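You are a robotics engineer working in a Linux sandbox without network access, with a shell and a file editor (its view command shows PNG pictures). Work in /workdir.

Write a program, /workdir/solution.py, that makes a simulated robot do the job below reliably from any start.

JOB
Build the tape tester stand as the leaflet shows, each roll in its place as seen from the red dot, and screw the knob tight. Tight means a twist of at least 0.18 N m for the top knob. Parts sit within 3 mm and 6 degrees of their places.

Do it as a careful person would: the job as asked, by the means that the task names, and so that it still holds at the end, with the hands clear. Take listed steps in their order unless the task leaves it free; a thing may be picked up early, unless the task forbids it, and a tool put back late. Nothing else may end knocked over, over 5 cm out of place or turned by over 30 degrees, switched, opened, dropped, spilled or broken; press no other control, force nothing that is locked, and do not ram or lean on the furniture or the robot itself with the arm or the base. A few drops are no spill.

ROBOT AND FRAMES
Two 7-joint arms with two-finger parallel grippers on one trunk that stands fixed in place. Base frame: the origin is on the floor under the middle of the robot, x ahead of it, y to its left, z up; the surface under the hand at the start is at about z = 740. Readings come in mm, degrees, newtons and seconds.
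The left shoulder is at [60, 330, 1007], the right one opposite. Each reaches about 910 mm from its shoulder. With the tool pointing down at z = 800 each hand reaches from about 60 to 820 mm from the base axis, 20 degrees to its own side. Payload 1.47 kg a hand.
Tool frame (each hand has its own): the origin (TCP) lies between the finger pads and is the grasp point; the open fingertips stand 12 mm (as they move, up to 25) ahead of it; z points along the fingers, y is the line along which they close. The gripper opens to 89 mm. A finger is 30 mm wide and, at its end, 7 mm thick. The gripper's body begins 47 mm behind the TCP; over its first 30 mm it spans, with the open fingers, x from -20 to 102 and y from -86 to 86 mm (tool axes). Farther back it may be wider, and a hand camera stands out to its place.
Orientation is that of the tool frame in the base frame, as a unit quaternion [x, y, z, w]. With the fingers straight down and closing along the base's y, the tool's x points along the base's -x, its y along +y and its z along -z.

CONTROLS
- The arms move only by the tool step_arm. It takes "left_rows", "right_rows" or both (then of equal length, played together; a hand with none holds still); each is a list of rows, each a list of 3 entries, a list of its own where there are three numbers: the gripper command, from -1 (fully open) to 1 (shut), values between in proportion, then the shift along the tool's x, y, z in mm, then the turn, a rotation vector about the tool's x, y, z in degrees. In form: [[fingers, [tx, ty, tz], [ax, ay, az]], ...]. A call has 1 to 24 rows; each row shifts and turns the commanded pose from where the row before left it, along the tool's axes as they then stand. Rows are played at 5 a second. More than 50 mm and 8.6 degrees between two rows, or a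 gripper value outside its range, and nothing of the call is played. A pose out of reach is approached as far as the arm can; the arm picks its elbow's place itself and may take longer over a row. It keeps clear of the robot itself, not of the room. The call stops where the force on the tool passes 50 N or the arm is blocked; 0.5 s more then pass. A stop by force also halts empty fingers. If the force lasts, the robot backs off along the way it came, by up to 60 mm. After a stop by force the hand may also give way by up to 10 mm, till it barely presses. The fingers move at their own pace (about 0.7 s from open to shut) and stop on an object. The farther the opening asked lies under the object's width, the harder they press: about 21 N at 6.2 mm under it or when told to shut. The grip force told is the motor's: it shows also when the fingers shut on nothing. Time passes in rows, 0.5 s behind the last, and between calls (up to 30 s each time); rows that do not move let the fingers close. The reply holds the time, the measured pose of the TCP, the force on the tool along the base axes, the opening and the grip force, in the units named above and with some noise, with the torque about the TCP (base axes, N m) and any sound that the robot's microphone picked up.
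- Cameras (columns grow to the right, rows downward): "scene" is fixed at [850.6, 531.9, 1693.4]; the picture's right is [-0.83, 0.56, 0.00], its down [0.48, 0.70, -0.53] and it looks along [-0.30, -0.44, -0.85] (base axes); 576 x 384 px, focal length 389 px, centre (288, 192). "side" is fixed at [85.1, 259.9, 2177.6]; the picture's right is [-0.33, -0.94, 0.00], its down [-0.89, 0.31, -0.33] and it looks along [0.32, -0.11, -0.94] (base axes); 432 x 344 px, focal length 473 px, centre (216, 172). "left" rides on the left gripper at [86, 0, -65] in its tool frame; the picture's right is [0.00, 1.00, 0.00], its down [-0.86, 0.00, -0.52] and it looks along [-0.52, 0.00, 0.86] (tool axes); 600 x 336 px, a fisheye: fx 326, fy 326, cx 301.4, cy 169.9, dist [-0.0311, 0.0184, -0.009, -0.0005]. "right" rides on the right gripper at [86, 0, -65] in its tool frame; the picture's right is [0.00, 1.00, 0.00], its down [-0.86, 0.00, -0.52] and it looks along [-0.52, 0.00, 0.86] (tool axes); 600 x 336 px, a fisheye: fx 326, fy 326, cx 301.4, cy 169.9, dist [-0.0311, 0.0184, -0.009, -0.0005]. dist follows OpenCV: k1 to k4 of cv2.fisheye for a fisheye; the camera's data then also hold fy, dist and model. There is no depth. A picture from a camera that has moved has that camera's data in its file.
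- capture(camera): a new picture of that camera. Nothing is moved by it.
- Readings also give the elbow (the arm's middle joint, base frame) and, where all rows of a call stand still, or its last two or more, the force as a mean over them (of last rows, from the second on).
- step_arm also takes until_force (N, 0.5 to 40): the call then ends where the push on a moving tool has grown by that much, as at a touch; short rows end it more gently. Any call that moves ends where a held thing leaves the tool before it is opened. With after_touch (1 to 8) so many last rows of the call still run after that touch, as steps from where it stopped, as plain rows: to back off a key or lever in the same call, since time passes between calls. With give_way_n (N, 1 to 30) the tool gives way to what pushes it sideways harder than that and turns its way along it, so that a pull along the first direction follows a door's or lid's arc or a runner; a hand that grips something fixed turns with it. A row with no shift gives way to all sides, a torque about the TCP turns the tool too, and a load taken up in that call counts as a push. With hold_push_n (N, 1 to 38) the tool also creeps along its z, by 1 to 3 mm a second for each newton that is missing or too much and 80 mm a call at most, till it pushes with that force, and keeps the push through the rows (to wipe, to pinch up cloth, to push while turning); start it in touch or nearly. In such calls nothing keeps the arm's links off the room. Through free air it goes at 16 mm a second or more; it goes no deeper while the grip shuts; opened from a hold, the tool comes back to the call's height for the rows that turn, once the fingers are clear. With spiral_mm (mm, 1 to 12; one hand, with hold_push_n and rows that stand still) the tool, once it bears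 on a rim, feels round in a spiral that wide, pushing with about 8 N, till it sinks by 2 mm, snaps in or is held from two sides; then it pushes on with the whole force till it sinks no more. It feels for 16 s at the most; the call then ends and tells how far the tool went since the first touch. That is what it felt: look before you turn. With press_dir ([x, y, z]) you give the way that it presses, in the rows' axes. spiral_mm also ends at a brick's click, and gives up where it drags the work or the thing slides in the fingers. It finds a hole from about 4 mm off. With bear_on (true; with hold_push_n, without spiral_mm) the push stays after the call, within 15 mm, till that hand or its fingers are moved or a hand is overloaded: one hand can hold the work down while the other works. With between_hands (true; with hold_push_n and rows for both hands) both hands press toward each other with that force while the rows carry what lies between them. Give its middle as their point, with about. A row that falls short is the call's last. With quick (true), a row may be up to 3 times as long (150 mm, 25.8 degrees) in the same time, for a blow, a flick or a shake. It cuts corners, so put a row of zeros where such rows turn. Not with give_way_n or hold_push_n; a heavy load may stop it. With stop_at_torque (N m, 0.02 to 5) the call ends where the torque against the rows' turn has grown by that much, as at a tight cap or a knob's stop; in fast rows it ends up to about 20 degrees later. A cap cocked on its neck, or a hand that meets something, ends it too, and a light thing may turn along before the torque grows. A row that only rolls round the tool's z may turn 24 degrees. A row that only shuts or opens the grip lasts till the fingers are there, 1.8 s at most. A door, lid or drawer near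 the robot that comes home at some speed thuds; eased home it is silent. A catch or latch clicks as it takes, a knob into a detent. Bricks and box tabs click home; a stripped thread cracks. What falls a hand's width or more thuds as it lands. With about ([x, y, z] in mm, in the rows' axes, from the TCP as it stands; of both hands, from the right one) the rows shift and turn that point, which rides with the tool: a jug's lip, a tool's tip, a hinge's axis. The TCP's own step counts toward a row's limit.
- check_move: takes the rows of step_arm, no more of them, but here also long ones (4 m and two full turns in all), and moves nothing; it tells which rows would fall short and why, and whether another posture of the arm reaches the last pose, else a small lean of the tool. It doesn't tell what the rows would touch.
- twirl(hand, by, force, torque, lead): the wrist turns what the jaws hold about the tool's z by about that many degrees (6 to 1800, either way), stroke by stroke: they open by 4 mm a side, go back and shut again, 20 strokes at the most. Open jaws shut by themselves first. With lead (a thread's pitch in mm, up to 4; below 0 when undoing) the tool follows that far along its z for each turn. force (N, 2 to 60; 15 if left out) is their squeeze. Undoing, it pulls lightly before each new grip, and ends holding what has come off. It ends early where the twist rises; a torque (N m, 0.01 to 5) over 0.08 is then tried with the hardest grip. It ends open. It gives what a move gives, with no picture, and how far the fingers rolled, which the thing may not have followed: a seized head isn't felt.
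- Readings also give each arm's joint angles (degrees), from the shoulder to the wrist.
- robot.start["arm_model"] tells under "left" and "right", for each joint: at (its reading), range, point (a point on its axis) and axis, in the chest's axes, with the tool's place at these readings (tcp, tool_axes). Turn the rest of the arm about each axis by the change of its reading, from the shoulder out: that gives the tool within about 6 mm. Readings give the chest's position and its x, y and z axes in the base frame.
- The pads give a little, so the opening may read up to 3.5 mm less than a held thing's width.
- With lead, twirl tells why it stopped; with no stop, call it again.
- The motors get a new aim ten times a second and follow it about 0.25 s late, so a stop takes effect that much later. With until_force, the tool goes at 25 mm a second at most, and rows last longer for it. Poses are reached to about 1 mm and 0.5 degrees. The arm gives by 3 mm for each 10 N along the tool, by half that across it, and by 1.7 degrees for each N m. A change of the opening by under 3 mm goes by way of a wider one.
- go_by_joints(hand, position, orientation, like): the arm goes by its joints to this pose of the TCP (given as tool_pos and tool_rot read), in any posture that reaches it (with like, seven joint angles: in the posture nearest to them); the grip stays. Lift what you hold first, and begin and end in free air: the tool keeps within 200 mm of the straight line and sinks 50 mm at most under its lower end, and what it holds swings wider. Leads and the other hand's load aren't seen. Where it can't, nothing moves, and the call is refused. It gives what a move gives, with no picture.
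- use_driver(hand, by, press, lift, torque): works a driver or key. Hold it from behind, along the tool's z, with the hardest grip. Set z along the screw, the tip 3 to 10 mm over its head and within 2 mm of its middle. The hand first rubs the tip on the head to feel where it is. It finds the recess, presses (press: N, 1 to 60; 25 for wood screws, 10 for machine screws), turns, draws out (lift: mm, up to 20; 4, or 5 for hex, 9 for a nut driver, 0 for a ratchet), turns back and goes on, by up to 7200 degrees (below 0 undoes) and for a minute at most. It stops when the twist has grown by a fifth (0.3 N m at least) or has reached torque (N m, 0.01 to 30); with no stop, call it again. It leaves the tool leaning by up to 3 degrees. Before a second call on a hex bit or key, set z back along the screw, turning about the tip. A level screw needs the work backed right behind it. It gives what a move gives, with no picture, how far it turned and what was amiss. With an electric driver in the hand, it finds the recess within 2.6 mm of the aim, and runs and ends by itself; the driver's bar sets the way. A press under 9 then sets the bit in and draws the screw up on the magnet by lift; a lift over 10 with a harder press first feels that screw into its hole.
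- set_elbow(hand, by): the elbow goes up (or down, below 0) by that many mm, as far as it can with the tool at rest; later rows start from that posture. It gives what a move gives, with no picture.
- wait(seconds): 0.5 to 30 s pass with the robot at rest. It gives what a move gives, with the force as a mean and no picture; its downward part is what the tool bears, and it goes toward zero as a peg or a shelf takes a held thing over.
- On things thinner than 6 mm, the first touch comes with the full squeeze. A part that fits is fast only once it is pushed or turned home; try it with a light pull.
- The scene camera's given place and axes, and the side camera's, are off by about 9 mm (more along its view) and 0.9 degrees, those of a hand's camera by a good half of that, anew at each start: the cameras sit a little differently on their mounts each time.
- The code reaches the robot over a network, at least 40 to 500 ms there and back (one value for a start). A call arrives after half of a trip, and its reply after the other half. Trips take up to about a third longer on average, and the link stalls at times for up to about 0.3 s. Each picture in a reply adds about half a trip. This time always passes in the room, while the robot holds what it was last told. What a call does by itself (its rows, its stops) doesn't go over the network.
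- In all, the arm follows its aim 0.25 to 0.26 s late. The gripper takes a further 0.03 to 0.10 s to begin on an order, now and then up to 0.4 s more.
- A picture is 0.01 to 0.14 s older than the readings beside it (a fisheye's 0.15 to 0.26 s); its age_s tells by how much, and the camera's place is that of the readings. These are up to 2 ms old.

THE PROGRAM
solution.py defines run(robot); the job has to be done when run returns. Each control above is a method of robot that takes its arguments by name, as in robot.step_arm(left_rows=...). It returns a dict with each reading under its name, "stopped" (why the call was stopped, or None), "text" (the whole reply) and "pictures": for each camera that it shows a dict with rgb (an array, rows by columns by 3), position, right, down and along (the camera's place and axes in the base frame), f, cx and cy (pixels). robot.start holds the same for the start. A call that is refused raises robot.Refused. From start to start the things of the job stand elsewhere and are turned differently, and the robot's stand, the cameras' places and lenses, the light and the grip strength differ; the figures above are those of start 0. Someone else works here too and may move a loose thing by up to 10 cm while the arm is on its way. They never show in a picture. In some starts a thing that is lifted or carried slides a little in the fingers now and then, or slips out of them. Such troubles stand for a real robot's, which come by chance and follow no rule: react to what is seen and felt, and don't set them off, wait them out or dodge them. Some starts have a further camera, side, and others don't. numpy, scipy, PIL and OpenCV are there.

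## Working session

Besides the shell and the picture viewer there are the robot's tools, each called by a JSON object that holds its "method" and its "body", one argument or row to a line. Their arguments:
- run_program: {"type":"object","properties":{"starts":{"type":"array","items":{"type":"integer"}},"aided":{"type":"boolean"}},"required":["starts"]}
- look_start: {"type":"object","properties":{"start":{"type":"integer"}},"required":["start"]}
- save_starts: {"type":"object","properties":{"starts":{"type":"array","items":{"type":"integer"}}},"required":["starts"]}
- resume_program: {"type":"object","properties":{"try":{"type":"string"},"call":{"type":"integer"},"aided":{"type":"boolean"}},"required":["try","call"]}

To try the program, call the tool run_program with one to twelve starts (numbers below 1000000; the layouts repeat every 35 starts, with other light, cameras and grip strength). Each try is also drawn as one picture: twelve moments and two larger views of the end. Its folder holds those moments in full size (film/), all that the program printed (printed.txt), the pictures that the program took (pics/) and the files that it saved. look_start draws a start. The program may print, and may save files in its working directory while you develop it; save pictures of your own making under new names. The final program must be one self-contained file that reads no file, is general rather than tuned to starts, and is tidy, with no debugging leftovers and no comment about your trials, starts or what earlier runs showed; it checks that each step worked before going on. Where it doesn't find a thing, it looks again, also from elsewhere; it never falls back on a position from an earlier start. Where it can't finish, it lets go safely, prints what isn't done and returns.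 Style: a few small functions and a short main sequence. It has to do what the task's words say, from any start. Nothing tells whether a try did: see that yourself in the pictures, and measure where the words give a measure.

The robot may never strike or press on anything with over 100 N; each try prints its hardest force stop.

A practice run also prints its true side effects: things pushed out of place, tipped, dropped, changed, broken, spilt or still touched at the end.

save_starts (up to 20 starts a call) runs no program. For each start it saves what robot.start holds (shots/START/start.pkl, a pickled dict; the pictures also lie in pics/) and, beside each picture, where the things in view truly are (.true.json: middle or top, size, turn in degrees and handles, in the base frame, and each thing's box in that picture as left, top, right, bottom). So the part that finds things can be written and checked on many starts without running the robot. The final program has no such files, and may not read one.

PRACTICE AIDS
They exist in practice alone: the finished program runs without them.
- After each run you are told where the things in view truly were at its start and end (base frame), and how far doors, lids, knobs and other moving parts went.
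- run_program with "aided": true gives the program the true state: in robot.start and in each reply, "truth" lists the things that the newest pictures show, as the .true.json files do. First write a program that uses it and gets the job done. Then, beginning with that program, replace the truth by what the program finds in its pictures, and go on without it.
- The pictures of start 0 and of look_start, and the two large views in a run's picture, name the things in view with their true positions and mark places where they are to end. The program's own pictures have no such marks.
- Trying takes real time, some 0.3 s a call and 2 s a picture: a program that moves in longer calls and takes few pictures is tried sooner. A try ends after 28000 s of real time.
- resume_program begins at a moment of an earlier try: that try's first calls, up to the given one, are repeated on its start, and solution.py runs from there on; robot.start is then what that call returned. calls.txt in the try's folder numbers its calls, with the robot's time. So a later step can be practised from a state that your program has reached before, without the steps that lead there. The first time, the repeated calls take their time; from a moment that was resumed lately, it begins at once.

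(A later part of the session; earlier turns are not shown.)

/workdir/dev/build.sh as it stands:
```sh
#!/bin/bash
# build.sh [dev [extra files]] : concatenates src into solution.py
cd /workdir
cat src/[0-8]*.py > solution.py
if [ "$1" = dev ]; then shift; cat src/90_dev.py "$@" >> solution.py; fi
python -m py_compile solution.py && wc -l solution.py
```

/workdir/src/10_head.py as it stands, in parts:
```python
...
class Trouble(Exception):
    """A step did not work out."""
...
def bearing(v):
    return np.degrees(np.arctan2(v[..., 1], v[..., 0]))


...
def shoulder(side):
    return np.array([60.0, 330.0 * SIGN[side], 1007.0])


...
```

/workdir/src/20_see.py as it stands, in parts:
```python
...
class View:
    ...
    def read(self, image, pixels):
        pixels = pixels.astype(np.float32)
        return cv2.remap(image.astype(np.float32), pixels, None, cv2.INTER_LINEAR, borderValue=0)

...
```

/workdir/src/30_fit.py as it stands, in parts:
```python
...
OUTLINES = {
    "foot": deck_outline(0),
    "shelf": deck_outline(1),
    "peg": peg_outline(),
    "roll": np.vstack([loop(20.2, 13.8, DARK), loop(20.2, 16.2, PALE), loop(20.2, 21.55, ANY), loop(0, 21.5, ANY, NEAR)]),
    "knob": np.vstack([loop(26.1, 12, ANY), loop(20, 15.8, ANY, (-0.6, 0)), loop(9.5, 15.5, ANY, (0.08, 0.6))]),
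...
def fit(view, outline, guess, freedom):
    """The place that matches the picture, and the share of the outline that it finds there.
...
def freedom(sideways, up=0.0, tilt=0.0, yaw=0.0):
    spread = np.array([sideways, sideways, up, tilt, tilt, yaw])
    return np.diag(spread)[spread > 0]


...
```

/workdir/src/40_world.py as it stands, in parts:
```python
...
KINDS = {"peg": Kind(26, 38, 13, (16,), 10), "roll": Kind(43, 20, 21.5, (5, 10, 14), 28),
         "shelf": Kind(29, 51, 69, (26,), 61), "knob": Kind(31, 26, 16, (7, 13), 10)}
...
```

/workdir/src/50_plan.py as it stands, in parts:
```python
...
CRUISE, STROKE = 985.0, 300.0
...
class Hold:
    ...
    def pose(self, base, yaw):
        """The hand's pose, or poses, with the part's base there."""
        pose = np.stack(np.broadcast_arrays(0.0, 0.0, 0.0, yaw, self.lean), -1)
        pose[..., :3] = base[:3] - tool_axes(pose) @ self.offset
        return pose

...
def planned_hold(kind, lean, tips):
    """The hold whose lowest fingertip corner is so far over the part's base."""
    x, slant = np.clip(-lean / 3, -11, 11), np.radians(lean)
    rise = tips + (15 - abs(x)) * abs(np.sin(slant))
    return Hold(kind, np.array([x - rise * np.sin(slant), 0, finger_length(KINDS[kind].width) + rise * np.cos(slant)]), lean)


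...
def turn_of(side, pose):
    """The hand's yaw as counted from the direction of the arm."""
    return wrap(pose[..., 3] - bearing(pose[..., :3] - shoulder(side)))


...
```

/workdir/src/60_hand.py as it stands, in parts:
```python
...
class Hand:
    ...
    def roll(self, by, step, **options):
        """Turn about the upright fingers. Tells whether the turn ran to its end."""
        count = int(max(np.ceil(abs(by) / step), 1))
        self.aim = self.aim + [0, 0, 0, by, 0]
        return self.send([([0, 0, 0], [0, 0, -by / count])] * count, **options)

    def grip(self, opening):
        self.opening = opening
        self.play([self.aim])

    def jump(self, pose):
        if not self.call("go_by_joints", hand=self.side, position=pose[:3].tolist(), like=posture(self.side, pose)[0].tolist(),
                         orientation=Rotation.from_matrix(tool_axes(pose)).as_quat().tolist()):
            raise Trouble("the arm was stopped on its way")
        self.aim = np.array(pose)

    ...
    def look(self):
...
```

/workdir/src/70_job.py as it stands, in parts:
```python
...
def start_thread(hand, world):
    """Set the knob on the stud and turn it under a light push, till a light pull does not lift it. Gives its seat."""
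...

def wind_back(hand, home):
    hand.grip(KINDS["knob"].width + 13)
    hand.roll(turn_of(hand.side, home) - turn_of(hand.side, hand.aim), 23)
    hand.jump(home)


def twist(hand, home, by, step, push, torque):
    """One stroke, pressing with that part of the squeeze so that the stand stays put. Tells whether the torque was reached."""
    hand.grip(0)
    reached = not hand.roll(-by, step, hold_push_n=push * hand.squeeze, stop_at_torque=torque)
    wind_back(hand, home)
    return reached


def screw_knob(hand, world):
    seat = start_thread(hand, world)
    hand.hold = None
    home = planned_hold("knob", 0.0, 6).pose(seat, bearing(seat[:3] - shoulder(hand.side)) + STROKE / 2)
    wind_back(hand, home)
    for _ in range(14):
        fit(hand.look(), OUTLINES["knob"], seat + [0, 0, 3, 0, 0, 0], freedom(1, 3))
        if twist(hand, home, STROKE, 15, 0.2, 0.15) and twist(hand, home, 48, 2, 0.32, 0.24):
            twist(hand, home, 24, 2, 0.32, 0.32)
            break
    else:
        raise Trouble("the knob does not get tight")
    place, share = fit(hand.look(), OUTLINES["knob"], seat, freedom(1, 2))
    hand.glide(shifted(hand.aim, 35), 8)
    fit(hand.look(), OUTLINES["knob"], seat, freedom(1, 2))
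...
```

```bash
cd /workdir; sed -n '36,200p' runs/018_start1/log.txt | grep -v "go_b\|wait" | cut -c1-215
```

```text
#609 1079.8 l step  at [ 498.1  100.8  921.  -177.3    0.1] e [0. 0. 0.] w 44.0/0.0 F [0.5, -0.4, 0.2]  
#610 1083.2 l step  at [498.2 101.5 920.7 122.4  -0.1] e [ 0.1  0.7 -0.3] w 44.0/0.0 F [0.6, 0.1, 0.1]  
   fit v4 screw_knob [498.3 101.6 890.6   0.    0.  279.9] d [-0.35  0.8   2.9   0.    0.    0.  ] q 0.88
#614 1087.5 l step  at [498.3 101.4 914.7 122.5  -0. ] e [-0.3  0.6 -0.6] w 31.4/24.9 F [-0.5, -0.2, -0.5]  
#615 1092.1 l step {'hold_push_n': 4.98, 'stop_at_torque': 0.15} at [ 498.5  100.9  914.  -177.9    0.1] e [-0.1  0.1 -1.3] w 31.4/24.9 F [-2.8, 1.4, 3.7] T [-0.01, 0.07, 0.03]  
#616 1094.3 l step  at [ 498.5  100.9  912.8 -177.6   -0. ] e [-0.1  0.1 -2.5] w 44.3/0.1 F [0.7, 0.4, -0.8]  
#617 1097.8 l step  at [498.4 100.9 909.3 122.6  -0.1] e [-0.2  0.1 -6. ] w 44.3/0.1 F [-0.4, 0.4, 0.0]  
   fit v5 screw_knob [498.5 101.2 889.7   0.    0.  279.9] d [-0.14  0.41  2.02  0.    0.    0.  ] q 0.93
#621 1101.1 l step  at [498.6 100.9 915.3 122.5  -0.2] e [-0.   0.1 -0. ] w 31.6/24.9 F [-0.6, 0.6, 0.0]  
#622 1105.7 l step {'hold_push_n': 4.98, 'stop_at_torque': 0.15} at [ 498.7  100.9  914.6 -177.4   -0.1] e [ 0.1  0.1 -0.7] w 31.6/24.8 F [-2.3, 1.1, 4.5] T [0.02, 0.06, 0.05]  
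#623 1107.2 l step  at [ 498.7  100.9  914.6 -177.4   -0.1] e [ 0.1  0.1 -0.7] w 44.6/0.0 F [-0.1, 0.5, 0.1]  
#624 1110.7 l step  at [498.2 101.5 911.8 122.4  -0.2] e [-0.4  0.7 -3.5] w 44.6/0.0 F [-0.9, -0.7, 0.1]  
   fit v6 screw_knob [498.6 101.  888.9   0.    0.  279.9] d [-0.02  0.19  1.14  0.    0.    0.  ] q 0.84
#628 1114.2 l step  at [498.5 101.  915.  122.4  -0.2] e [-0.1  0.2 -0.3] w 31.5/25.0 F [-0.7, 0.0, 0.0]  
#629 1118.8 l step {'hold_push_n': 5.0, 'stop_at_torque': 0.15} at [ 498.6  100.5  914.4 -177.4    0.1] e [-0.  -0.3 -0.9] w 31.5/24.5 F [-2.7, 0.5, 6.0] T [0.06, 0.08, 0.02]  
#630 1120.2 l step  at [ 498.6  100.6  914.4 -177.4    0.1] e [-0.  -0.2 -0.9] w 43.9/0.0 F [0.1, -0.4, 0.7]  
#631 1123.8 l step  at [498.6 101.  911.9 122.5  -0.1] e [-0.   0.2 -3.4] w 43.9/0.3 F [0.2, -0.2, 0.3]  
   fit v7 screw_knob [499.1 101.  887.9   0.    0.  279.9] d [0.54 0.19 0.19 0.   0.   0.  ] q 0.88
#635 1127.6 l step  at [498.9 101.1 915.2 122.5  -0.2] e [ 0.3  0.3 -0.1] w 31.0/24.7 F [0.0, -0.2, -0.4]  
#636 1132.2 l step {'hold_push_n': 4.94, 'stop_at_torque': 0.15} at [ 498.6  100.8  914.4 -177.5   -0.1] e [-0.  -0.  -0.9] w 31.0/25.1 F [-0.6, 2.0, 4.2] T [0.0, 0.09, 0.02]  
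#637 1133.7 l step  at [ 498.5  100.8  914.4 -177.5   -0.1] e [-0.1 -0.  -0.9] w 44.0/0.1 F [0.0, -0.5, 0.0]  
#638 1137.2 l step  at [498.4 100.8 912.  122.6  -0.2] e [-0.2 -0.  -3.3] w 44.0/0.0 F [-0.6, -0.1, -0.2]  
   fit v8 screw_knob [498.6 101.2 887.3   0.    0.  279.9] d [ 0.01  0.36 -0.39  0.    0.    0.  ] q 0.86
#642 1141.0 l step  at [498.6 101.  915.  122.5  -0.2] e [-0.   0.2 -0.3] w 31.2/25.1 F [0.5, 0.1, 0.1]  
#643 1145.6 l step {'hold_push_n': 5.0200000000000005, 'stop_at_torque': 0.15} at [ 498.7  100.7  914.2 -177.7   -0.1] e [ 0.1 -0.1 -1.1] w 31.2/24.7 F [-1.3, 1.0, 3.2] T [0.0, 0.02, -0.03]  
#644 1147.1 l step  at [ 498.7  100.7  914.2 -177.9   -0.2] e [ 0.1 -0.1 -1.1] w 44.1/0.1 F [0.9, 0.9, 0.2]  
#645 1150.5 l step  at [498.7 100.7 912.1 122.8  -0. ] e [ 0.1 -0.1 -3.2] w 44.1/0.0 F [0.0, 0.0, -0.6]  
   fit v9 screw_knob [499.1 100.9 886.2   0.    0.  279.9] d [ 0.47  0.08 -1.48  0.    0.    0.  ] q 0.90
#649 1154.0 l step  at [498.9 101.  915.4 122.6  -0. ] e [0.3 0.2 0.1] w 31.8/24.9 F [1.5, 1.0, 0.3]  
#650 1158.8 l step {'hold_push_n': 4.98, 'stop_at_torque': 0.15} at [ 498.8  100.8  914.6 -177.8   -0. ] e [ 0.2 -0.  -0.7] w 31.8/24.9 F [-1.2, 1.1, 3.3] T [0.04, 0.05, 0.02]  
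#651 1160.2 l step  at [ 498.7  100.8  914.5 -177.8   -0. ] e [ 0.1 -0.  -0.8] w 44.0/0.0 F [0.3, 0.3, -0.4]  
#652 1163.6 l step  at [498.1 100.6 912.1 122.8  -0.2] e [-0.5 -0.2 -3.2] w 44.0/0.1 F [0.4, -0.2, -0.4]  
   fit v10 screw_knob [498.9 101.  885.7   0.    0.  279.9] d [ 0.27  0.17 -2.02  0.    0.    0.  ] q 0.83
#656 1167.1 l step  at [498.8 101.1 915.4 122.5  -0.2] e [0.2 0.3 0.1] w 31.4/25.0 F [1.1, 0.6, 0.4]  
#657 1168.9 l step {'hold_push_n': 5.0, 'stop_at_torque': 0.15} at [499.1 101.  915.2  53.5  -0.2] e [ 0.5  0.2 -0.1] w 31.4/24.8 F [-0.2, 0.1, 0.2] T [0.02, 0.03, -0.15] stopped in row 6 (left hand): the torque gre
#658 1170.0 l step  at [499.1 101.  915.1  53.5  -0.2] e [ 0.   0.  -0.1] w 43.9/0.1 F [0.0, -0.9, 0.3]  
#659 1171.2 l step  at [499.3 101.2 915.  122.9  -0.2] e [ 0.2  0.2 -0.2] w 43.9/0.0 F [0.7, 0.3, 0.2]  
#661 1173.1 l step  at [499.1 100.9 915.  122.8  -0.2] e [ 0.5  0.1 -0.3] w 30.9/24.8 F [0.6, 0.3, 0.5]  
#662 1174.9 l step {'hold_push_n': 7.936000000000001, 'stop_at_torque': 0.24} at [499.2 100.8 915.  117.2  -0.1] e [ 0.6 -0.  -0.3] w 30.9/24.7 F [0.6, 0.7, 1.4] T [-0.02, 0.03, -0.14] stopped in row 4 (left hand): 
#663 1176.0 l step  at [499.2 100.8 914.9 117.2  -0.1] e [ 0.   0.  -0.1] w 43.6/0.2 F [0.5, 0.1, -0.9]  
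#664 1176.8 l step  at [499.1 100.7 914.9 122.6  -0.1] e [-0.1 -0.1 -0.1] w 43.6/0.2 F [0.1, 0.7, -0.4]  
#666 1179.1 l step  at [499.2 100.8 915.  122.6  -0.1] e [ 0.6 -0.  -0.3] w 31.4/24.9 F [-0.1, 0.7, -0.3]  
#667 1183.4 l step {'hold_push_n': 7.968, 'stop_at_torque': 0.32} at [499.6 100.  914.3 107.5  -0.3] e [ 1.  -0.8 -1. ] w 31.4/25.0 F [0.9, -0.8, 0.8] T [-0.08, 0.11, -0.03] stopped in row 9 (left hand): the torque 
#668 1184.5 l step  at [499.5 100.  914.2 107.6  -0.3] e [-0.1  0.  -0.1] w 43.7/0.0 F [-0.3, -0.1, 0.6]  
#669 1185.3 l step  at [499.5  99.7 914.2 122.8  -0.4] e [-0.1 -0.3 -0.1] w 43.7/0.1 F [0.4, 0.1, 0.3]  
   fit v11 screw_knob [499.2 101.2 885.5   0.    0.  279.9] d [0.58 0.38 0.73 0.   0.   0.  ] q 0.83
#673 1189.2 l step  at [498.6 101.  950.1 122.6   0.1] e [-0.   0.2 -0.2] w 43.7/0.1 F [-0.3, 0.7, -0.3]  
   fit v12 screw_knob [498.7 101.7 886.3   0.    0.  279.9] d [0.11 0.88 1.57 0.   0.   0.  ] q 0.85
#676 1191.7 l step  at [498.8 100.8 985.3 122.6   0.1] e [ 0.2 -0.   0.3] w 43.7/0.0 F [-0.1, -1.0, 0.7]  
   fit v13 find_stand [498.7 101.  833.7   0.    0.  279.8] d [ 0.14  0.22  0.    0.    0.   -0.05] q 0.59
END real 194 cpu 3
```

View /workdir/runs/018_start1/film.png

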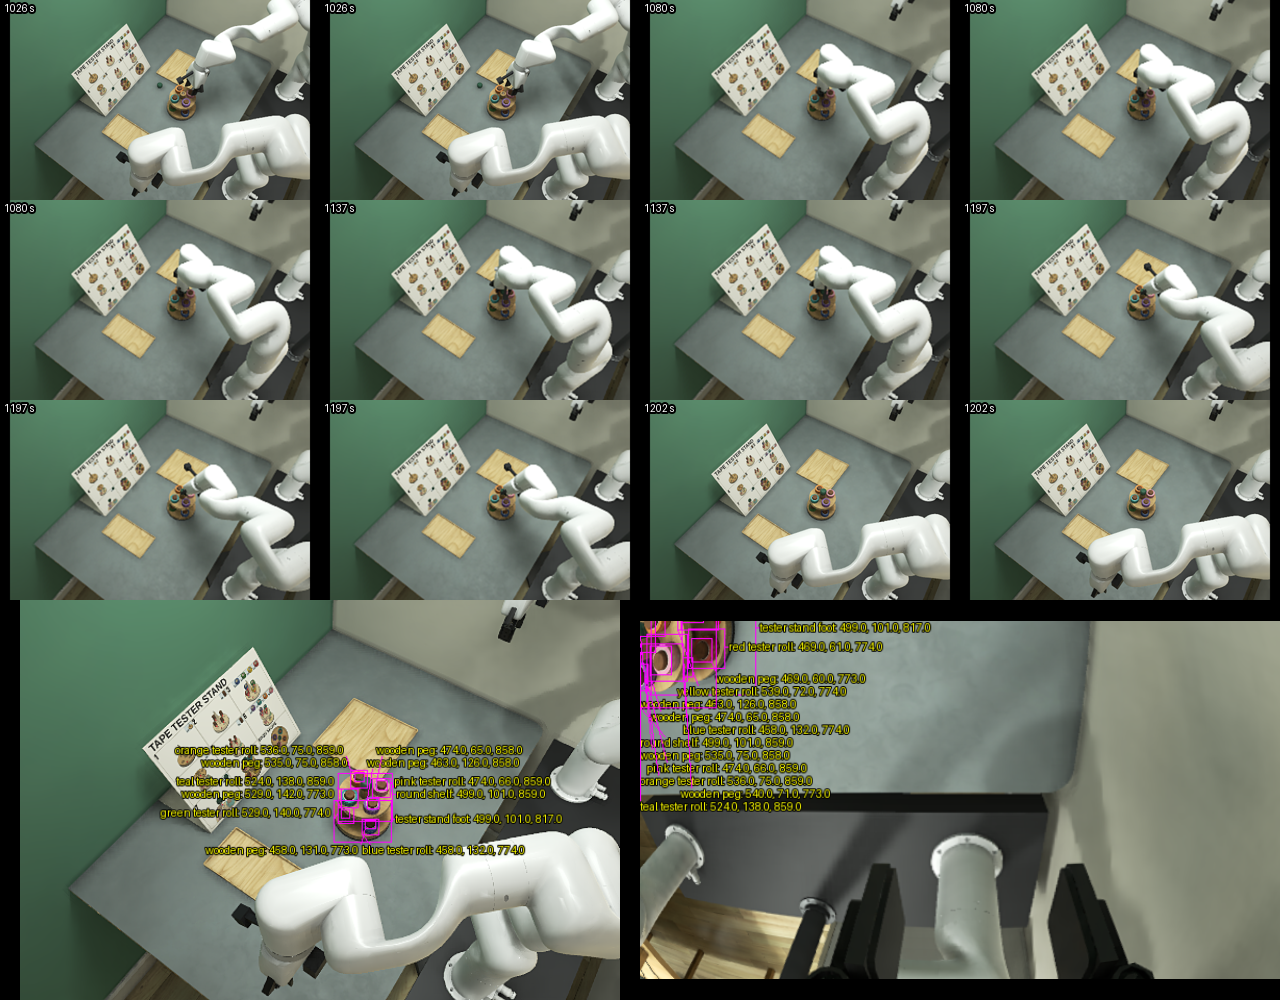

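```bash
cd /workdir && cat > /tmp/e4.py <<'EOF'
s=open('/workdir/src/70_job.py').read()
s=s[:s.index('def wind_back')]+'''def wind_back(hand, home):
    hand.grip(KINDS["knob"].width + 13)
    hand.jump(np.r_[home[:3], hand.aim[3], 0])
    hand.roll(turn_of(hand.side, home) - turn_of(hand.side, hand.aim), 23)


def twist(hand, home, by, step, push, torque):
    """One stroke, pressing with that part of the squeeze so that the stand stays put. Tells whether the torque was reached."""
    hand.grip(0)
    if abs(hand.width - KINDS["knob"].width) > 4:
        raise Trouble("the knob is not between the fingers")
    reached = not hand.roll(-by, step, hold_push_n=push * hand.squeeze, stop_at_torque=torque)
    wind_back(hand, home)
    return reached


def screw_knob(hand, world):
    seat = start_thread(hand, world)
    hand.hold = None
    home = planned_hold("knob", 0.0, 6).pose(seat, bearing(seat[:3] - shoulder(hand.side)) + STROKE / 2)
    wind_back(hand, home)
    if not any(twist(hand, home, STROKE, 15, 0.2, 0.15) and twist(hand, home, 48, 2, 0.32, 0.24) for _ in range(14)):
        raise Trouble("the knob does not get tight")
    twist(hand, home, 24, 2, 0.32, 0.32)
    place, share = fit(hand.look(), OUTLINES["knob"], seat, freedom(1, 2))
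    if share < 0.4 or place[2] - seat[2] > 2.5:
        raise Trouble("the knob is not down on the shelf")
'''
open('/workdir/src/70_job.py','w').write(s)
EOF
python /tmp/e4.py; dev/build.sh dev
```

```text
1218 solution.py
```

{"method": "run_program", "body": {
  "starts": [2,3,4,5]
}}

```text
start 2: the program ran to its end; ended at 1187 s after 673 calls; force stops 0; side effects: none; picture: runs/019_start2/film.png
truly, at the start (base frame, mm): tester stand foot middle [609.0, 55.0, 817.0], turned -90.0 degrees; wooden peg middle [469.0, 208.0, 759.0], turned -5.0 degrees; red tester roll middle [510.0, -173.0, 750.0], turned -92.0 degrees; wooden peg middle [400.0, 334.0, 759.0], turned -87.0 degrees; yellow tester roll middle [726.0, -232.0, 754.0], turned -37.0 degrees; wooden peg middle [879.0, 402.0, 759.0], turned 23.0 degrees; green tester roll middle [549.0, 177.0, 750.0], turned 144.0 degrees; wooden peg middle [435.0, 265.0, 759.0], turned 149.0 degrees; blue tester roll middle [520.0, -72.0, 750.0], turned 157.0 degrees; round shelf middle [759.0, 164.0, 765.0], turned -89.0 degrees; wooden peg middle [515.0, 380.0, 759.0], turned 37.0 degrees; pink tester roll middle [864.0, -323.0, 750.0], turned -6.0 degrees; wooden peg middle [497.0, 94.0, 759.0], turned -22.0 degrees; orange tester roll middle [632.0, -131.0, 754.0], turned 19.0 degrees; wooden peg middle [771.0, 397.0, 763.0], turned -49.0 degrees; teal tester roll middle [774.0, -19.0, 750.0], turned 11.0 degrees
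truly, at the end (base frame, mm): tester stand foot middle [608.0, 60.0, 817.0], turned -88.0 degrees; wooden peg middle [643.0, 97.0, 773.0], turned -13.0 degrees; red tester roll middle [571.0, 94.0, 774.0], turned -92.0 degrees; wooden peg middle [645.0, 25.0, 773.0], turned 45.0 degrees; yellow tester roll middle [573.0, 24.0, 774.0], turned 63.0 degrees; wooden peg middle [571.0, 95.0, 773.0], turned 22.0 degrees; green tester roll middle [644.0, 25.0, 774.0], turned -136.0 degrees; wooden peg middle [573.0, 23.0, 773.0], turned -138.0 degrees; blue tester roll middle [644.0, 97.0, 774.0], turned 57.0 degrees; round shelf middle [608.0, 60.0, 859.0], turned -89.0 degrees; wooden peg middle [578.0, 28.0, 858.0], turned 6.0 degrees; pink tester roll middle [577.0, 91.0, 859.0], turned 123.0 degrees; wooden peg middle [577.0, 90.0, 858.0], turned -102.0 degrees; orange tester roll middle [579.0, 28.0, 859.0], turned 98.0 degrees; wooden peg middle [640.0, 30.0, 858.0], turned 163.0 degrees; teal tester roll middle [640.0, 30.0, 859.0], turned 11.0 degrees
trouble: the peg has left the fingers
The stand is built and the knob is tight.

start 3: the program ran to its end; ended at 756 s after 423 calls; force stops 0; side effects: none; picture: runs/019_start3/film.png
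truly, at the start (base frame, mm): tester stand foot middle [559.0, 105.0, 817.0], turned -90.0 degrees; wooden peg middle [413.0, 389.0, 759.0], turned 35.0 degrees; red tester roll middle [832.0, -186.0, 750.0], turned 106.0 degrees; wooden peg middle [397.0, 193.0, 759.0], turned 85.0 degrees; yellow tester roll middle [373.0, 2.0, 750.0], turned -165.0 degrees; wooden peg middle [514.0, 477.0, 759.0], turned 13.0 degrees; green tester roll middle [646.0, -98.0, 754.0], turned 96.0 degrees; wooden peg middle [747.0, 510.0, 759.0], turned 165.0 degrees; blue tester roll middle [377.0, -117.0, 750.0], turned 141.0 degrees; round shelf middle [707.0, 206.0, 765.0], turned -91.0 degrees; wooden peg middle [421.0, 333.0, 759.0], turned 172.0 degrees; pink tester roll middle [549.0, -121.0, 754.0], turned 172.0 degrees; wooden peg middle [430.0, 149.0, 759.0], turned 89.0 degrees; orange tester roll middle [733.0, 26.0, 750.0], turned -151.0 degrees; wooden peg middle [834.0, 358.0, 759.0], turned -143.0 degrees; teal tester roll middle [450.0, -41.0, 750.0], turned -50.0 degrees
truly, at the end (base frame, mm): tester stand foot middle [559.0, 105.0, 817.0], turned -90.0 degrees; wooden peg middle [413.0, 389.0, 759.0], turned 35.0 degrees; red tester roll middle [832.0, -186.0, 750.0], turned 106.0 degrees; wooden peg middle [420.0, 199.0, 759.0], turned 18.0 degrees; yellow tester roll middle [373.0, 2.0, 750.0], turned -165.0 degrees; wooden peg middle [514.0, 477.0, 759.0], turned 13.0 degrees; green tester roll middle [646.0, -98.0, 754.0], turned 96.0 degrees; wooden peg middle [522.0, 69.0, 773.0], turned 125.0 degrees; blue tester roll middle [377.0, -117.0, 750.0], turned 141.0 degrees; round shelf middle [707.0, 206.0, 765.0], turned -91.0 degrees; wooden peg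 middle [421.0, 333.0, 759.0], turned 172.0 degrees; pink tester roll middle [549.0, -121.0, 754.0], turned 172.0 degrees; wooden peg middle [598.0, 145.0, 776.0], turned 124.0 degrees; orange tester roll middle [733.0, 26.0, 750.0], turned -151.0 degrees; wooden peg middle [834.0, 358.0, 759.0], turned -143.0 degrees; teal tester roll middle [450.0, -41.0, 750.0], turned -50.0 degrees
trouble: the peg has left the fingers
trouble: the hand met something on its way
trouble: the hand met something on its way
trouble: the hand met something on its way
trouble: the hand met something on its way
trouble: the hand met something on its way
trouble: the hand met something on its way
Not done: peg, peg, yellow, green, blue, red, shelf, peg, peg, peg, peg, orange, teal, purple, pink, knob

start 4: the program ran to its end; ended at 1330 s after 641 calls; force stops 0; side effects: none; picture: runs/019_start4/film.png
truly, at the start (base frame, mm): tester stand foot middle [500.0, -26.0, 817.0], turned 58.0 degrees; wooden peg middle [526.0, 376.0, 759.0], turned 61.0 degrees; red tester roll middle [547.0, -291.0, 754.0], turned -154.0 degrees; wooden peg middle [543.0, 283.0, 763.0], turned -43.0 degrees; yellow tester roll middle [397.0, -196.0, 750.0], turned -151.0 degrees; wooden peg middle [697.0, 348.0, 759.0], turned 91.0 degrees; green tester roll middle [598.0, -367.0, 754.0], turned 174.0 degrees; wooden peg middle [604.0, 373.0, 759.0], turned -16.0 degrees; blue tester roll middle [646.0, -468.0, 750.0], turned 122.0 degrees; round shelf middle [709.0, 80.0, 765.0], turned -94.0 degrees; wooden peg middle [451.0, 143.0, 759.0], turned -104.0 degrees; pink tester roll middle [479.0, -188.0, 750.0], turned -10.0 degrees; wooden peg middle [780.0, 399.0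, 759.0], turned 55.0 degrees; orange tester roll middle [851.0, -305.0, 750.0], turned 127.0 degrees; wooden peg middle [812.0, 233.0, 759.0], turned 56.0 degrees; teal tester roll middle [466.0, -297.0, 750.0], turned -2.0 degrees
truly, at the end (base frame, mm): tester stand foot middle [500.0, -24.0, 817.0], turned 56.0 degrees; wooden peg middle [510.0, -74.0, 773.0], turned 60.0 degrees; red tester roll middle [510.0, -73.0, 774.0], turned 114.0 degrees; wooden peg middle [543.0, -16.0, 858.0], turned -95.0 degrees; yellow tester roll middle [550.0, -15.0, 774.0], turned -174.0 degrees; wooden peg middle [458.0, -34.0, 858.0], turned 149.0 degrees; green tester roll middle [490.0, 24.0, 774.0], turned -158.0 degrees; wooden peg middle [451.0, -34.0, 773.0], turned -38.0 degrees; blue tester roll middle [451.0, -34.0, 774.0], turned 71.0 degrees; round shelf middle [500.0, -25.0, 859.0], turned -123.0 degrees; wooden peg middle [492.0, 18.0, 858.0], turned -26.0 degrees; pink tester roll middle [509.0, -67.0, 859.0], turned 128.0 degrees; wooden peg middle [490.0, 25.0, 773.0], turned 4.0 degrees; orange tester roll middle [544.0, -16.0, 859.0], turned 105.0 degrees; wooden peg middle [510.0, -68.0, 858.0], turned 44.0 degrees; teal tester roll middle [491.0, 18.0, 859.0], turned 156.0 degrees
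trouble: the peg is not where it was
The stand is built and the knob is tight.

start 5: the program ran to its end; ended at 1294 s after 707 calls; force stops 0; side effects: none; picture: runs/019_start5/film.png
truly, at the start (base frame, mm): tester stand foot middle [508.0, 109.0, 817.0], turned 114.0 degrees; wooden peg middle [502.0, 467.0, 759.0], turned 15.0 degrees; red tester roll middle [724.0, -151.0, 754.0], turned 46.0 degrees; wooden peg middle [517.0, 562.0, 759.0], turned -24.0 degrees; yellow tester roll middle [433.0, -303.0, 750.0], turned -65.0 degrees; wooden peg middle [598.0, 269.0, 759.0], turned 57.0 degrees; green tester roll middle [358.0, -20.0, 750.0], turned -145.0 degrees; wooden peg middle [717.0, 368.0, 763.0], turned -151.0 degrees; blue tester roll middle [713.0, -227.0, 754.0], turned 160.0 degrees; round shelf middle [704.0, 231.0, 765.0], turned -92.0 degrees; wooden peg middle [447.0, 366.0, 759.0], turned 15.0 degrees; pink tester roll middle [562.0, -57.0, 754.0], turned -132.0 degrees; wooden peg middle [450.0, 276.0, 759.0], turned 42.0 degrees; orange tester roll middle [724.0, -52.0, 754.0], turned 130.0 degrees; wooden peg middle [661.0, 414.0, 763.0], turned -145.0 degrees; teal tester roll middle [633.0, -194.0, 754.0], turned 70.0 degrees
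truly, at the end (base frame, mm): tester stand foot middle [508.0, 111.0, 817.0], turned 115.0 degrees; wooden peg middle [550.0, 95.0, 858.0], turned 15.0 degrees; red tester roll middle [557.0, 93.0, 774.0], turned 175.0 degrees; wooden peg middle [491.0, 64.0, 773.0], turned 24.0 degrees; yellow tester roll middle [527.0, 158.0, 774.0], turned -47.0 degrees; wooden peg middle [461.0, 129.0, 773.0], turned 126.0 degrees; green tester roll middle [462.0, 130.0, 774.0], turned -126.0 degrees; wooden peg middle [493.0, 70.0, 858.0], turned 180.0 degrees; blue tester roll middle [491.0, 65.0, 774.0], turned -59.0 degrees; round shelf middle [508.0, 111.0, 859.0], turned -66.0 degrees; wooden peg middle [525.0, 152.0, 858.0], turned 4.0 degrees; pink tester roll middle [550.0, 95.0, 859.0], turned 88.0 degrees; wooden peg middle [468.0, 127.0, 858.0], turned -8.0 degrees; orange tester roll middle [525.0, 152.0, 859.0], turned -140.0 degrees; wooden peg middle [526.0, 159.0, 773.0], turned 178.0 degrees; teal tester roll middle [468.0, 127.0, 859.0], turned 100.0 degrees
trouble: the hand met something on its way
The stand is built and the knob is tight.
```

```bash
cd /workdir; for n in 2 3 4 5; do echo "== $n"; grep -n "TROUBLE\|SLID\|MOVED\|END\|spiral\|heard" runs/019_start$n/log.txt | cut -c1-230; grep -m1 -o "w [0-9.]*/[12][0-9.]*" runs/019_start$n/log.txt; done
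```

```text
== 2
164:#144 248.1 l go_b  at [644.8  94.7 984.5 -80.   25. ] e [ 0. -0. -0.] w 18.2/2.4 F [-0.4, 0.3, 0.3]  ['heard: thud']
165:TROUBLE the peg has left the fingers
213:#191 331.7 l step {'hold_push_n': 8, 'spiral_mm': 2.5} at [641.5  97.6 800.4 -80.2  25.5] e [-3.   0.4 -8.5] w 25.8/22.2 F [0.2, -0.9, 0.4] stopped in row 3 (left hand): it sank and bears again, or is held from two sides; the 
239:MOVED stand 6.753240991439968
781:END real 975 cpu 56
w 25.7/22.4
== 3
151:TROUBLE the peg has left the fingers
152:#133 228.4 l step {'until_force': 4} at [594.3 143.9 883.4 -89.9  25. ] e [-1.1 -0.3 66.7] w 0.0/22.9 F [0.5, 0.7, 0.5] stopped in row 15 (left hand): the held thing left the tool; the commanded pose is now the measured one ['
194:TROUBLE the hand met something on its way
241:TROUBLE the hand met something on its way
289:TROUBLE the hand met something on its way
337:TROUBLE the hand met something on its way
384:TROUBLE the hand met something on its way
432:TROUBLE the hand met something on its way
433:TROUBLE it did not work out
444:END real 573 cpu 72
w 25.9/27.5
== 4
91:TROUBLE the peg is not where it was
139:#128 261.9 l step {'hold_push_n': 8, 'spiral_mm': 2.5} at [486.7  25.9 797.2 -50.   12.3] e [-1.4  1.4 -8.8] w 25.8/20.6 F [0.5, 0.7, 1.7] stopped in row 3 (left hand): it sank and bears again, or is held from two sides; the c
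175:#159 325.3 l step {'hold_push_n': 8, 'spiral_mm': 2.5} at [449.7 -36.1 797.  -29.9  12.7] e [-1.   1.3 -8.8] w 25.6/20.7 F [0.1, -0.9, 1.3] stopped in row 3 (left hand): it sank and bears again, or is held from two sides; the 
740:END real 1040 cpu 55
w 25.7/21.1
== 5
187:SLID 12.669890932775905 Hold(kind='peg', offset=array([-15.17,   0.18,  39.96]), lean=np.float64(28.066752709767968), twist=np.float64(-297.76244354248047))
192:#166 301.0 l step {'hold_push_n': 8, 'spiral_mm': 2.5} at [ 557.    92.6  800.2 -139.9   28.8] e [-3.4 -1.6 -9.2] w 25.8/25.5 F [0.0, -0.3, 1.5] stopped in row 3 (left hand): it sank and bears again, or is held from two sides;
211:#181 332.1 l step {'hold_push_n': 8, 'spiral_mm': 2.5} at [ 564.   103.8  808.6 -129.9   28. ] e [ 4.2  8.2 -0.2] w 25.8/25.9 F [-1.0, 0.8, 8.0]  ['the left tool went since the first touch: [4.2, 8.1, -0.3]']
259:TROUBLE the hand met something on its way
820:END real 1051 cpu 57
w 26.0/26.0
```

```bash
cd /workdir && sed -n '150,240p' runs/019_start2/log.txt | grep -v " wait " | cut -c1-200
```

```text
   fit v26 sight [771.5 398.4 744.    0.    0.  -10.5] d [ 1.39 -0.25  0.    0.    0.    0.  ] q 0.85
#133 231.4 l step {'until_force': 4} at [769.9 394.9 829.2  70.2  25. ] e [-0.5 -0.6  0.2] w 43.4/0.0 F [-0.6, 0.1, -0.5]  
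#134 233.9 l step {'until_force': 4} at [770.1 395.2 789.1  70.2  25. ] e [-0.3 -0.3  0.1] w 43.4/0.1 F [-0.4, -0.4, 0.2]  
   fit v27 sight [771.4 397.9 744.    0.    0.  -10.5] d [-0.07 -0.47  0.    0.    0.    0.  ] q 0.70
#137 236.3 l step  at [769.8 395.2 788.9  70.2  25. ] e [-0.6 -0.3 -0.1] w 25.6/22.4 F [1.0, -1.2, -0.1]  
#138 237.9 l step  at [769.5 395.3 833.4  70.1  24.9] e [-0.9 -0.2 -0.6] w 25.6/21.6 F [-0.2, -0.6, -1.6]  
#139 240.4 l step  at [769.7 394.8 984.3  70.2  25. ] e [-0.7 -0.7 -0.7] w 25.6/22.2 F [-0.3, -0.6, 0.0]  
#140 242.7 l go_b  at [684.  253.6 984.9  -3.5  25.2] e [-0. -0. -0.] w 25.6/21.8 F [-0.5, 0.2, 0.7]  
#141 245.4 l go_b  at [598.5 110.6 985.3 -80.   25. ] e [-0. -0.  0.] w 25.6/21.7 F [0.3, 0.4, 0.9]  
   fit v28 check_hold [ 598.9  107.7  938.9   -0.    -0.  -160.5] d [-0.16 -0.18 -1.37 -0.01 -0.    0.  ] q 1.00
   fit v28 check_hold [ 599.   107.   939.1   -1.    -0.2 -160.5] d [-0.08 -0.86 -1.17 -0.96 -0.17  0.  ] q 1.00
   fit v28 find_stand [608.8  55.6 740.    0.    0.  179.9] d [ 0.24  0.21  0.    0.    0.   -0.02] q 1.00
#144 248.1 l go_b  at [644.8  94.7 984.5 -80.   25. ] e [ 0. -0. -0.] w 18.2/2.4 F [-0.4, 0.3, 0.3]  ['heard: thud']
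TROUBLE the peg has left the fingers
#145 249.2 l step {'until_force': 4} at [644.3  95.  980.7 -80.   25. ] e [ -0.1   0.3 163.3] w 0.0/17.5 F [0.8, -0.3, -0.1] stopped in row 2 (left hand): the held thing left the tool; the commanded p
STEP peg 2 round 1 call 145
#146 250.0 l step  at [643.9  95.2 984.9 -80.   25. ] e [-0.4  0.2 -0.1] w 0.0/18.1 F [-0.6, -0.5, -0.3]  
#147 251.4 l step  at [643.8  95.1 984.8 -80.   25. ] e [-0.5  0.1 -0.2] w 88.6/0.2 F [0.3, 0.0, 0.3]  
#148 253.0 r step  at [ 379.8 -330.3 1150.4    0.     0.1] e [-0.2 -0.3  0.4] w 88.6/0.0 F [-0.8, 0.5, -1.1]  
#149 254.4 r go_b  at [ 479.8 -250.1 1103.9    0.    14.7] e [ 0.  0. -0.] w 88.6/0.1 F [-0.2, 0.4, 0.3]  
#150 256.9 l go_b  at [ 479.3  290.7 1105.3    0.    15.2] e [-0.  0.  0.] w 88.6/0.1 F [-0.4, 0.8, 0.5]  
#155 260.8 r go_b  at [ 610.  -249.6 1105.7    0.    21.8] e [0. 0. 0.] w 88.6/0.0 F [-0.1, 0.5, 0.4]  
#156 262.2 l go_b  at [ 609.7  290.7 1104.4   -0.2   21.8] e [ 0.  0. -0.] w 88.6/0.1 F [0.5, 0.6, -0.3]  
#161 266.4 r go_b  at [ 745.2 -250.2 1105.     0.1   26.8] e [ 0. -0.  0.] w 88.6/0.1 F [-0.6, 0.3, 0.3]  
#162 267.8 l go_b  at [ 745.   290.5 1105.4   -0.2   26.8] e [0. 0. 0.] w 88.6/0.1 F [0.1, -0.4, 0.1]  
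   fit v31 find_stand [608.   56.4 740.    0.    0.  180.2] d [-0.81  0.77  0.    0.    0.    0.29] q 0.92
STOCK [850. -48. 740.] 2.0 [('shelf', 758, 165, 740), ('peg', 878, 404, 740), ('peg', 868, 471, 740), ('peg', 514, 381, 740), ('peg', 497, 95, 740), ('peg', 468, 208, 740), ('peg', 511, 149, 740), ('t
#167 281.2 r go_b  at [ 562.3 -289.8 1127.8    1.3   13.7] e [-0. -0.  0.] w 88.6/0.0 F [0.1, 0.7, 0.4]  
#168 282.5 r go_b  at [ 379.5 -329.7 1150.4   -0.     0.5] e [-0. -0.  0.] w 88.6/0.2 F [-0.6, -1.1, 0.3]  
#169 283.7 l step  at [ 745.   290.3 1104.9   -0.2   26.8] e [ 0.   0.3 -0.1] w 43.8/0.0 F [-0.3, -0.7, 0.1]  
#170 286.2 l go_b  at [466.1 211.3 985.2 -70.1  24.9] e [-0. -0. -0.] w 43.8/0.0 F [-0.1, 0.0, -0.3]  
#171 293.1 l step {'until_force': 4} at [466.7 212.6 829.7 -69.8  24.7] e [-0.4  1.3 -0.3] w 43.8/0.1 F [0.4, -0.5, 0.7]  
   fit v35 sight [468.8 207.6 740.    0.    0.   14.5] d [ 0.7  -0.86  0.    0.    0.    0.  ] q 1.00
#174 295.3 l step {'until_force': 4} at [467.3 211.2 825.8 -69.9  24.8] e [-0.5  0.8  0.8] w 43.8/0.0 F [0.7, -0.5, -0.3]  
#175 297.7 l step {'until_force': 4} at [467.1 211.4 785.3 -69.8  24.7] e [-0.7  1.   0.3] w 43.8/0.0 F [-0.4, 0.6, -0.6]  
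   fit v36 sight [468.7 207.6 740.    0.    0.   14.5] d [-0.08 -0.03  0.    0.    0.    0.  ] q 0.93
#178 300.2 l step  at [467.2 211.4 785.2 -69.9  24.8] e [-0.6  1.   0.2] w 25.8/22.2 F [-0.3, 0.6, 0.3]  
#179 301.8 l step  at [466.7 211.5 830.3 -69.9  24.8] e [-1.1  1.1  0.3] w 25.8/22.4 F [-0.1, 0.3, -0.7]  
#180 304.1 l step  at [467.1 211.8 986.1 -69.9  24.8] e [-0.7  1.4  1.1] w 25.8/22.1 F [-0.3, 0.0, 0.2]  
#181 305.6 l go_b  at [598.4 111.4 984.6 -79.9  24.7] e [ 0. -0. -0.] w 25.8/22.0 F [0.1, -0.2, -0.4]  
   fit v37 check_hold [ 599.   107.4  940.2    0.3    0.  -355.4] d [-0.15 -0.08  0.82  0.27  0.05  0.  ] q 0.93
   fit v37 check_hold [ 599.2  106.1  941.5   -0.9   -0.2 -355.4] d [ 0.06 -1.42  2.09 -0.9  -0.16  0.  ] q 1.00
   fit v37 find_stand [608.8  55.8 740.    0.    0.  180. ] d [ 0.81 -0.57  0.    0.    0.   -0.23] q 1.00
#184 308.4 l go_b  at [644.2  96.3 984.4 -79.9  24.7] e [ 0. -0. -0.] w 25.8/21.7 F [0.4, -0.4, 0.1]  
#185 315.8 l step {'until_force': 4} at [643.1  97.  814.  -79.9  24.8] e [-1.1  1.  -1.4] w 25.8/21.9 F [0.1, -0.3, -0.1]  
   fit v38 check_hold [ 643.8   92.7  770.     0.     0.  -355.4] d [-0.07 -0.14 -0.14  0.04  0.01  0.  ] q 1.00
   fit v38 check_hold [ 644.    91.3  770.9   -1.5   -0.3 -355.4] d [ 0.12 -1.51  0.74 -1.47 -0.26  0.  ] q 1.00
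   fit v38 line_up [608.6  55.  740.    0.    0.  179.9] d [-0.18 -0.86  0.    0.    0.   -0.06] q 0.69
#188 318.2 l step {'until_force': 4} at [643.4  97.  813.4 -79.9  24.8] e [-0.8  0.8 -0.1] w 25.8/22.2 F [-0.2, 0.0, -0.4]  
#189 320.0 l step {'until_force': 6} at [644.3  97.2 809.1 -79.9  24.8] e [ 0.1  1.  14.6] w 25.8/21.9 F [-0.8, -0.9, 0.2] TOUCH 
#190 321.4 l step {'until_force': 6} at [644.5  97.2 808.9 -79.9  24.7] e [ 0.2  0.  14.4] w 25.8/21.8 F [0.7, -0.2, 0.2] TOUCH 
#191 331.7 l step {'hold_push_n': 8, 'spiral_mm': 2.5} at [641.5  97.6 800.4 -80.2  25.5] e [-3.   0.4 -8.5] w 25.8/22.2 F [0.2, -0.9, 0.4] stopped in row 3 (left hand): it sank and bears again, or is
#192 333.1 l step {'until_force': 6} at [641.5  97.6 800.4 -80.2  25.5] e [0.  0.  5.9] w 25.8/21.8 F [-0.5, 0.4, 0.8] TOUCH 
#193 334.1 l step  at [641.5  97.6 800.4 -80.2  25.5] e [0. 0. 0.] w 35.5/0.0 F [-0.4, 0.4, -0.3]  
#194 335.7 l step  at [641.2  97.4 835.7 -80.2  25.4] e [-0.3 -0.2  0.3] w 35.5/0.0 F [0.0, -0.7, -0.1]  
   fit v39 seat_part [642.8  90.  758.1   0.    0.    0. ] d [ 0.77 -2.81  4.08  0.    0.    0.  ] q 0.96
STEP peg 3 round 0 call 196
#197 340.7 l step  at [639.8  97.2 985.7 -80.2  25.4] e [-1.7 -0.4  0.7] w 35.5/0.1 F [0.3, -0.4, -0.8]  
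#198 341.7 l step  at [639.3  97.2 984.9 -80.2  25.4] e [-2.2 -0.4 -0.1] w 43.5/0.0 F [-0.7, 1.0, -0.2]  
#199 344.1 l go_b  at [727.7 246.1 984.9 -28.9  30.2] e [ 0.  0. -0.] w 43.5/0.0 F [0.1, -0.2, 0.1]  
#200 346.2 l go_b  at [813.2 396.  984.9  20.1  35. ] e [ 0.  0. -0.] w 43.5/0.1 F [0.3, 0.6, 0.9]  
#201 353.7 l step {'until_force': 4} at [871.4 402.1 831.   19.9  35. ] e [-1.7  0.3  0.9] w 43.5/0.1 F [0.5, -1.3, 0.2]  
   fit v40 sight [879.3 402.  740.    0.    0.  -33.7] d [ 1.16 -1.64  0.    0.    0.    0.  ] q 0.83
#204 356.1 l step {'until_force': 4} at [872.5 399.9 825.2  19.9  34.9] e [-1.8 -0.3  0.1] w 43.5/0.0 F [-0.2, 0.2, -0.6]  
#205 358.5 l step {'until_force': 4} at [873.2 400.  785.5  19.9  35. ] e [-1.1 -0.2  0.4] w 43.5/0.1 F [0.0, 0.0, 0.5]  
   fit v41 sight [879.3 401.9 740.    0.    0.  -33.7] d [ 0.03 -0.14  0.    0.    0.    0.  ] q 0.70
#208 361.1 l step  at [873.1 400.  785.5  19.9  34.9] e [-1.2 -0.2  0.4] w 26.2/21.8 F [-0.6, -0.6, 0.8]  
#209 362.9 l step  at [872.5 400.5 830.8  20.1  34.9] e [-1.8  0.3  0.7] w 26.2/21.8 F [-0.3, 0.3, 0.7]  
#210 366.2 l step  at [813.2 396.2 987.2  19.9  35. ] e [-1.3  1.2  2.2] w 26.2/22.1 F [0.8, -0.7, 0.7]  
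#211 370.0 l go_b  at [576.2 146.6 985.3 -69.9  35.2] e [-0. -0.  0.] w 26.2/21.8 F [0.3, 0.2, 0.0]  
   fit v42 check_hold [ 578.1  140.9  940.5   -0.6   -0.2 -123.5] d [-0.34  0.25  0.8  -0.56 -0.21  0.  ] q 0.96
   fit v42 check_hold [ 578.2  140.4  941.    -1.2   -0.5 -123.5] d [-0.18 -0.3   1.27 -1.25 -0.46  0.  ] q 1.00
   fit v42 find_stand [607.1  60.6 740.    0.    0.  181.7] d [-1.68  4.73  0.    0.    0.    1.73] q 0.92
MOVED stand 6.753240991439968
#214 374.2 l go_b  at [546.4  87.5 984.6 -25.4  25.2] e [-0. -0. -0.] w 26.2/22.0 F [-0.3, -0.5, 0.1]  
```

```bash
cd /workdir && sed -n '140,195p' runs/019_start3/log.txt | grep -v " wait " | cut -c1-200
```

```text
   fit v25 sight [430.  149.9 740.    0.    0.  -18. ] d [-0.14  0.16  0.    0.    0.    0.  ] q 0.96
#126 215.8 l step  at [429.  153.3 785.5 -79.8  24.9] e [-0.6  0.6  0.5] w 25.4/28.3 F [-0.8, -0.1, -1.2]  
#127 217.3 l step  at [428.8 154.2 830.4 -79.9  24.8] e [-0.8  1.5  0.4] w 25.4/28.3 F [-0.4, -0.4, 0.2]  
#128 219.7 l step  at [428.9 154.7 986.2 -79.8  24.9] e [-0.7  2.   1.2] w 25.4/27.8 F [-0.2, -0.4, -0.7]  
#129 221.1 l go_b  at [558.8 160.7 985.5 -89.9  25. ] e [0. 0. 0.] w 25.4/28.5 F [0.6, 0.4, 0.1]  
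   fit v26 check_hold [ 558.3  156.9  939.5   -0.2   -0.  -387.9] d [-0.09 -0.01 -0.12 -0.19 -0.    0.  ] q 0.96
   fit v26 check_hold [ 558.3  155.9  940.2   -1.5   -0.  -387.9] d [-0.15 -1.09  0.55 -1.45 -0.    0.  ] q 0.96
   fit v26 find_stand [559.1 104.9 740.    0.    0.  179.5] d [ 0.43 -0.01  0.    0.    0.   -0.03] q 0.98
#132 223.5 l go_b  at [595.2 144.1 985.2 -89.8  25. ] e [ 0. -0.  0.] w 25.4/28.3 F [0.1, 1.3, -0.2]  
TROUBLE the peg has left the fingers
#133 228.4 l step {'until_force': 4} at [594.3 143.9 883.4 -89.9  25. ] e [-1.1 -0.3 66.7] w 0.0/22.9 F [0.5, 0.7, 0.5] stopped in row 15 (left hand): the held thing left the tool; the commanded pose 
STEP peg 2 round 1 call 133
#134 230.2 l step  at [593.7 143.8 984.1 -89.8  24.9] e [-0.6 -0.1 -0.9] w 0.0/23.3 F [0.4, 0.5, -0.3]  
#135 231.6 l step  at [593.9 144.1 985.  -89.7  25. ] e [-0.4  0.2  0. ] w 88.8/0.1 F [-1.0, -0.1, 0.6]  
#136 233.2 r step  at [ 379.8 -330.  1149.8    0.    -0.1] e [-0.2  0.  -0.2] w 89.0/0.1 F [-0.2, 0.3, 0.2]  
#137 234.5 r go_b  at [ 479.6 -249.5 1105.1    0.1   15.1] e [ 0.  0. -0.] w 89.0/0.0 F [-0.6, -0.3, 0.3]  
#138 237.2 l go_b  at [ 479.3  290.4 1104.4   -0.1   15.1] e [-0.  0.  0.] w 88.8/0.1 F [0.0, 0.8, -0.1]  
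#143 241.0 r go_b  at [ 610.2 -249.7 1104.4    0.1   22. ] e [ 0.  0. -0.] w 89.0/0.1 F [0.0, 0.0, -0.3]  
#144 242.2 l go_b  at [ 610.2  289.7 1105.8   -0.3   21.7] e [ 0. -0.  0.] w 88.8/0.1 F [-0.1, 0.1, 0.0]  
#149 246.0 r go_b  at [ 745.4 -250.2 1105.2    0.1   26.8] e [ 0. -0.  0.] w 89.0/0.0 F [-1.4, 0.1, 0.5]  
#150 247.4 l go_b  at [ 745.6  289.7 1105.4   -0.2   26.9] e [ 0. -0.  0.] w 88.8/0.0 F [0.5, -0.1, -0.1]  
   fit v27 find_stand [557.7 105.2 740.    0.    0.  179.7] d [-1.43  0.36  0.    0.    0.    0.14] q 0.85
STOCK [794.5 105.  740. ] 0.0 [('shelf', 706, 207, 740), ('peg', 835, 358, 740), ('peg', 397, 194, 740), ('peg', 515, 477, 740), ('peg', 421, 334, 740), ('peg', 413, 390, 740), ('yellow', 372, 2, 740)
#155 259.2 r go_b  at [ 563.  -289.2 1127.4    1.1   13.6] e [-0. -0.  0.] w 89.0/0.0 F [0.4, -1.2, -0.5]  
#156 260.5 r go_b  at [ 380.1 -329.3 1150.     0.     0.3] e [-0. -0.  0.] w 89.0/0.1 F [-0.8, 0.1, 1.2]  
#157 261.7 l step  at [ 744.7  289.4 1104.9    0.2   27. ] e [-0.3 -0.6 -0.1] w 44.0/0.0 F [0.9, -0.2, 0.3]  
#158 263.6 l go_b  at [ 568.8  240.2 1045.2   18.2   26. ] e [-0. -0. -0.] w 44.0/0.0 F [-1.0, -0.1, 0.1]  
#159 265.8 l go_b  at [394.4 192.7 985.1  29.8  24.8] e [-0. -0. -0.] w 44.0/0.1 F [-0.6, -0.1, 0.7]  
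#160 272.6 l step {'until_force': 4} at [393.1 191.9 830.2  29.8  24.8] e [-0.9 -0.2  0.2] w 44.0/0.0 F [0.2, -0.4, -0.6]  
   fit v33 sight [396.9 192.5 740.    0.    0.  -17.7] d [ 0.3  -1.08  0.    0.    0.    0.  ] q 1.00
#163 274.6 l step {'until_force': 4} at [393.9 191.  825.7  29.8  24.8] e [-0.4 -0.   0.7] w 44.0/0.0 F [-0.6, 0.7, -0.2]  
#164 277.0 l step {'until_force': 4} at [393.8 190.6 785.2  29.8  24.8] e [-0.5 -0.4  0.2] w 44.0/0.0 F [-0.8, 0.7, -0.1]  
   fit v34 sight [396.9 192.2 740.    0.    0.  -17.7] d [-0.09 -0.3   0.    0.    0.    0.  ] q 0.96
#167 279.5 l step  at [393.9 190.7 785.1  29.8  24.8] e [-0.4 -0.3  0.1] w 25.7/28.0 F [-0.1, 0.5, 0.2]  
#168 281.1 l step  at [393.3 191.2 830.7  29.8  24.8] e [-1.   0.2  0.7] w 25.7/28.1 F [0.2, -0.7, -0.7]  
#169 283.4 l step  at [393.5 190.5 986.3  30.1  24.9] e [-0.8 -0.5  1.3] w 25.7/27.5 F [0.7, 0.7, 0.3]  
#170 285.8 l go_b  at [471.8 175.7 985.4 -24.5  24.8] e [ 0. -0.  0.] w 25.7/27.7 F [0.0, -0.5, 0.3]  
#171 288.2 l go_b  at [548.2 161.1 985.5 -80.   24.9] e [ 0. -0.  0.] w 25.7/27.2 F [0.5, 1.1, -0.7]  
   fit v35 check_hold [ 548.5  157.4  940.5   -0.3   -0.1 -127.7] d [-0.14  0.04  0.08 -0.34 -0.06  0.  ] q 0.96
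   fit v35 check_hold [ 548.6  155.7  941.7   -2.1   -0.4 -127.7] d [ 0.02 -1.61  1.29 -2.13 -0.38  0.  ] q 1.00
   fit v35 find_stand [559.  104.9 740.    0.    0.  179.4] d [ 1.34 -0.32  0.    0.    0.   -0.24] q 0.90
#174 290.6 l go_b  at [595.3 143.8 985.2 -80.   24.9] e [ 0. -0.  0.] w 25.7/27.5 F [-0.5, -0.6, -0.8]  
#175 297.6 l step {'until_force': 4} at [595.8 142.8 834.7 -80.1  24.8] e [ 1.  -1.1 18.7] w 25.7/28.0 F [0.6, 0.7, 0.8] TOUCH 
TROUBLE the hand met something on its way
STEP peg 2 round 2 call 175
```

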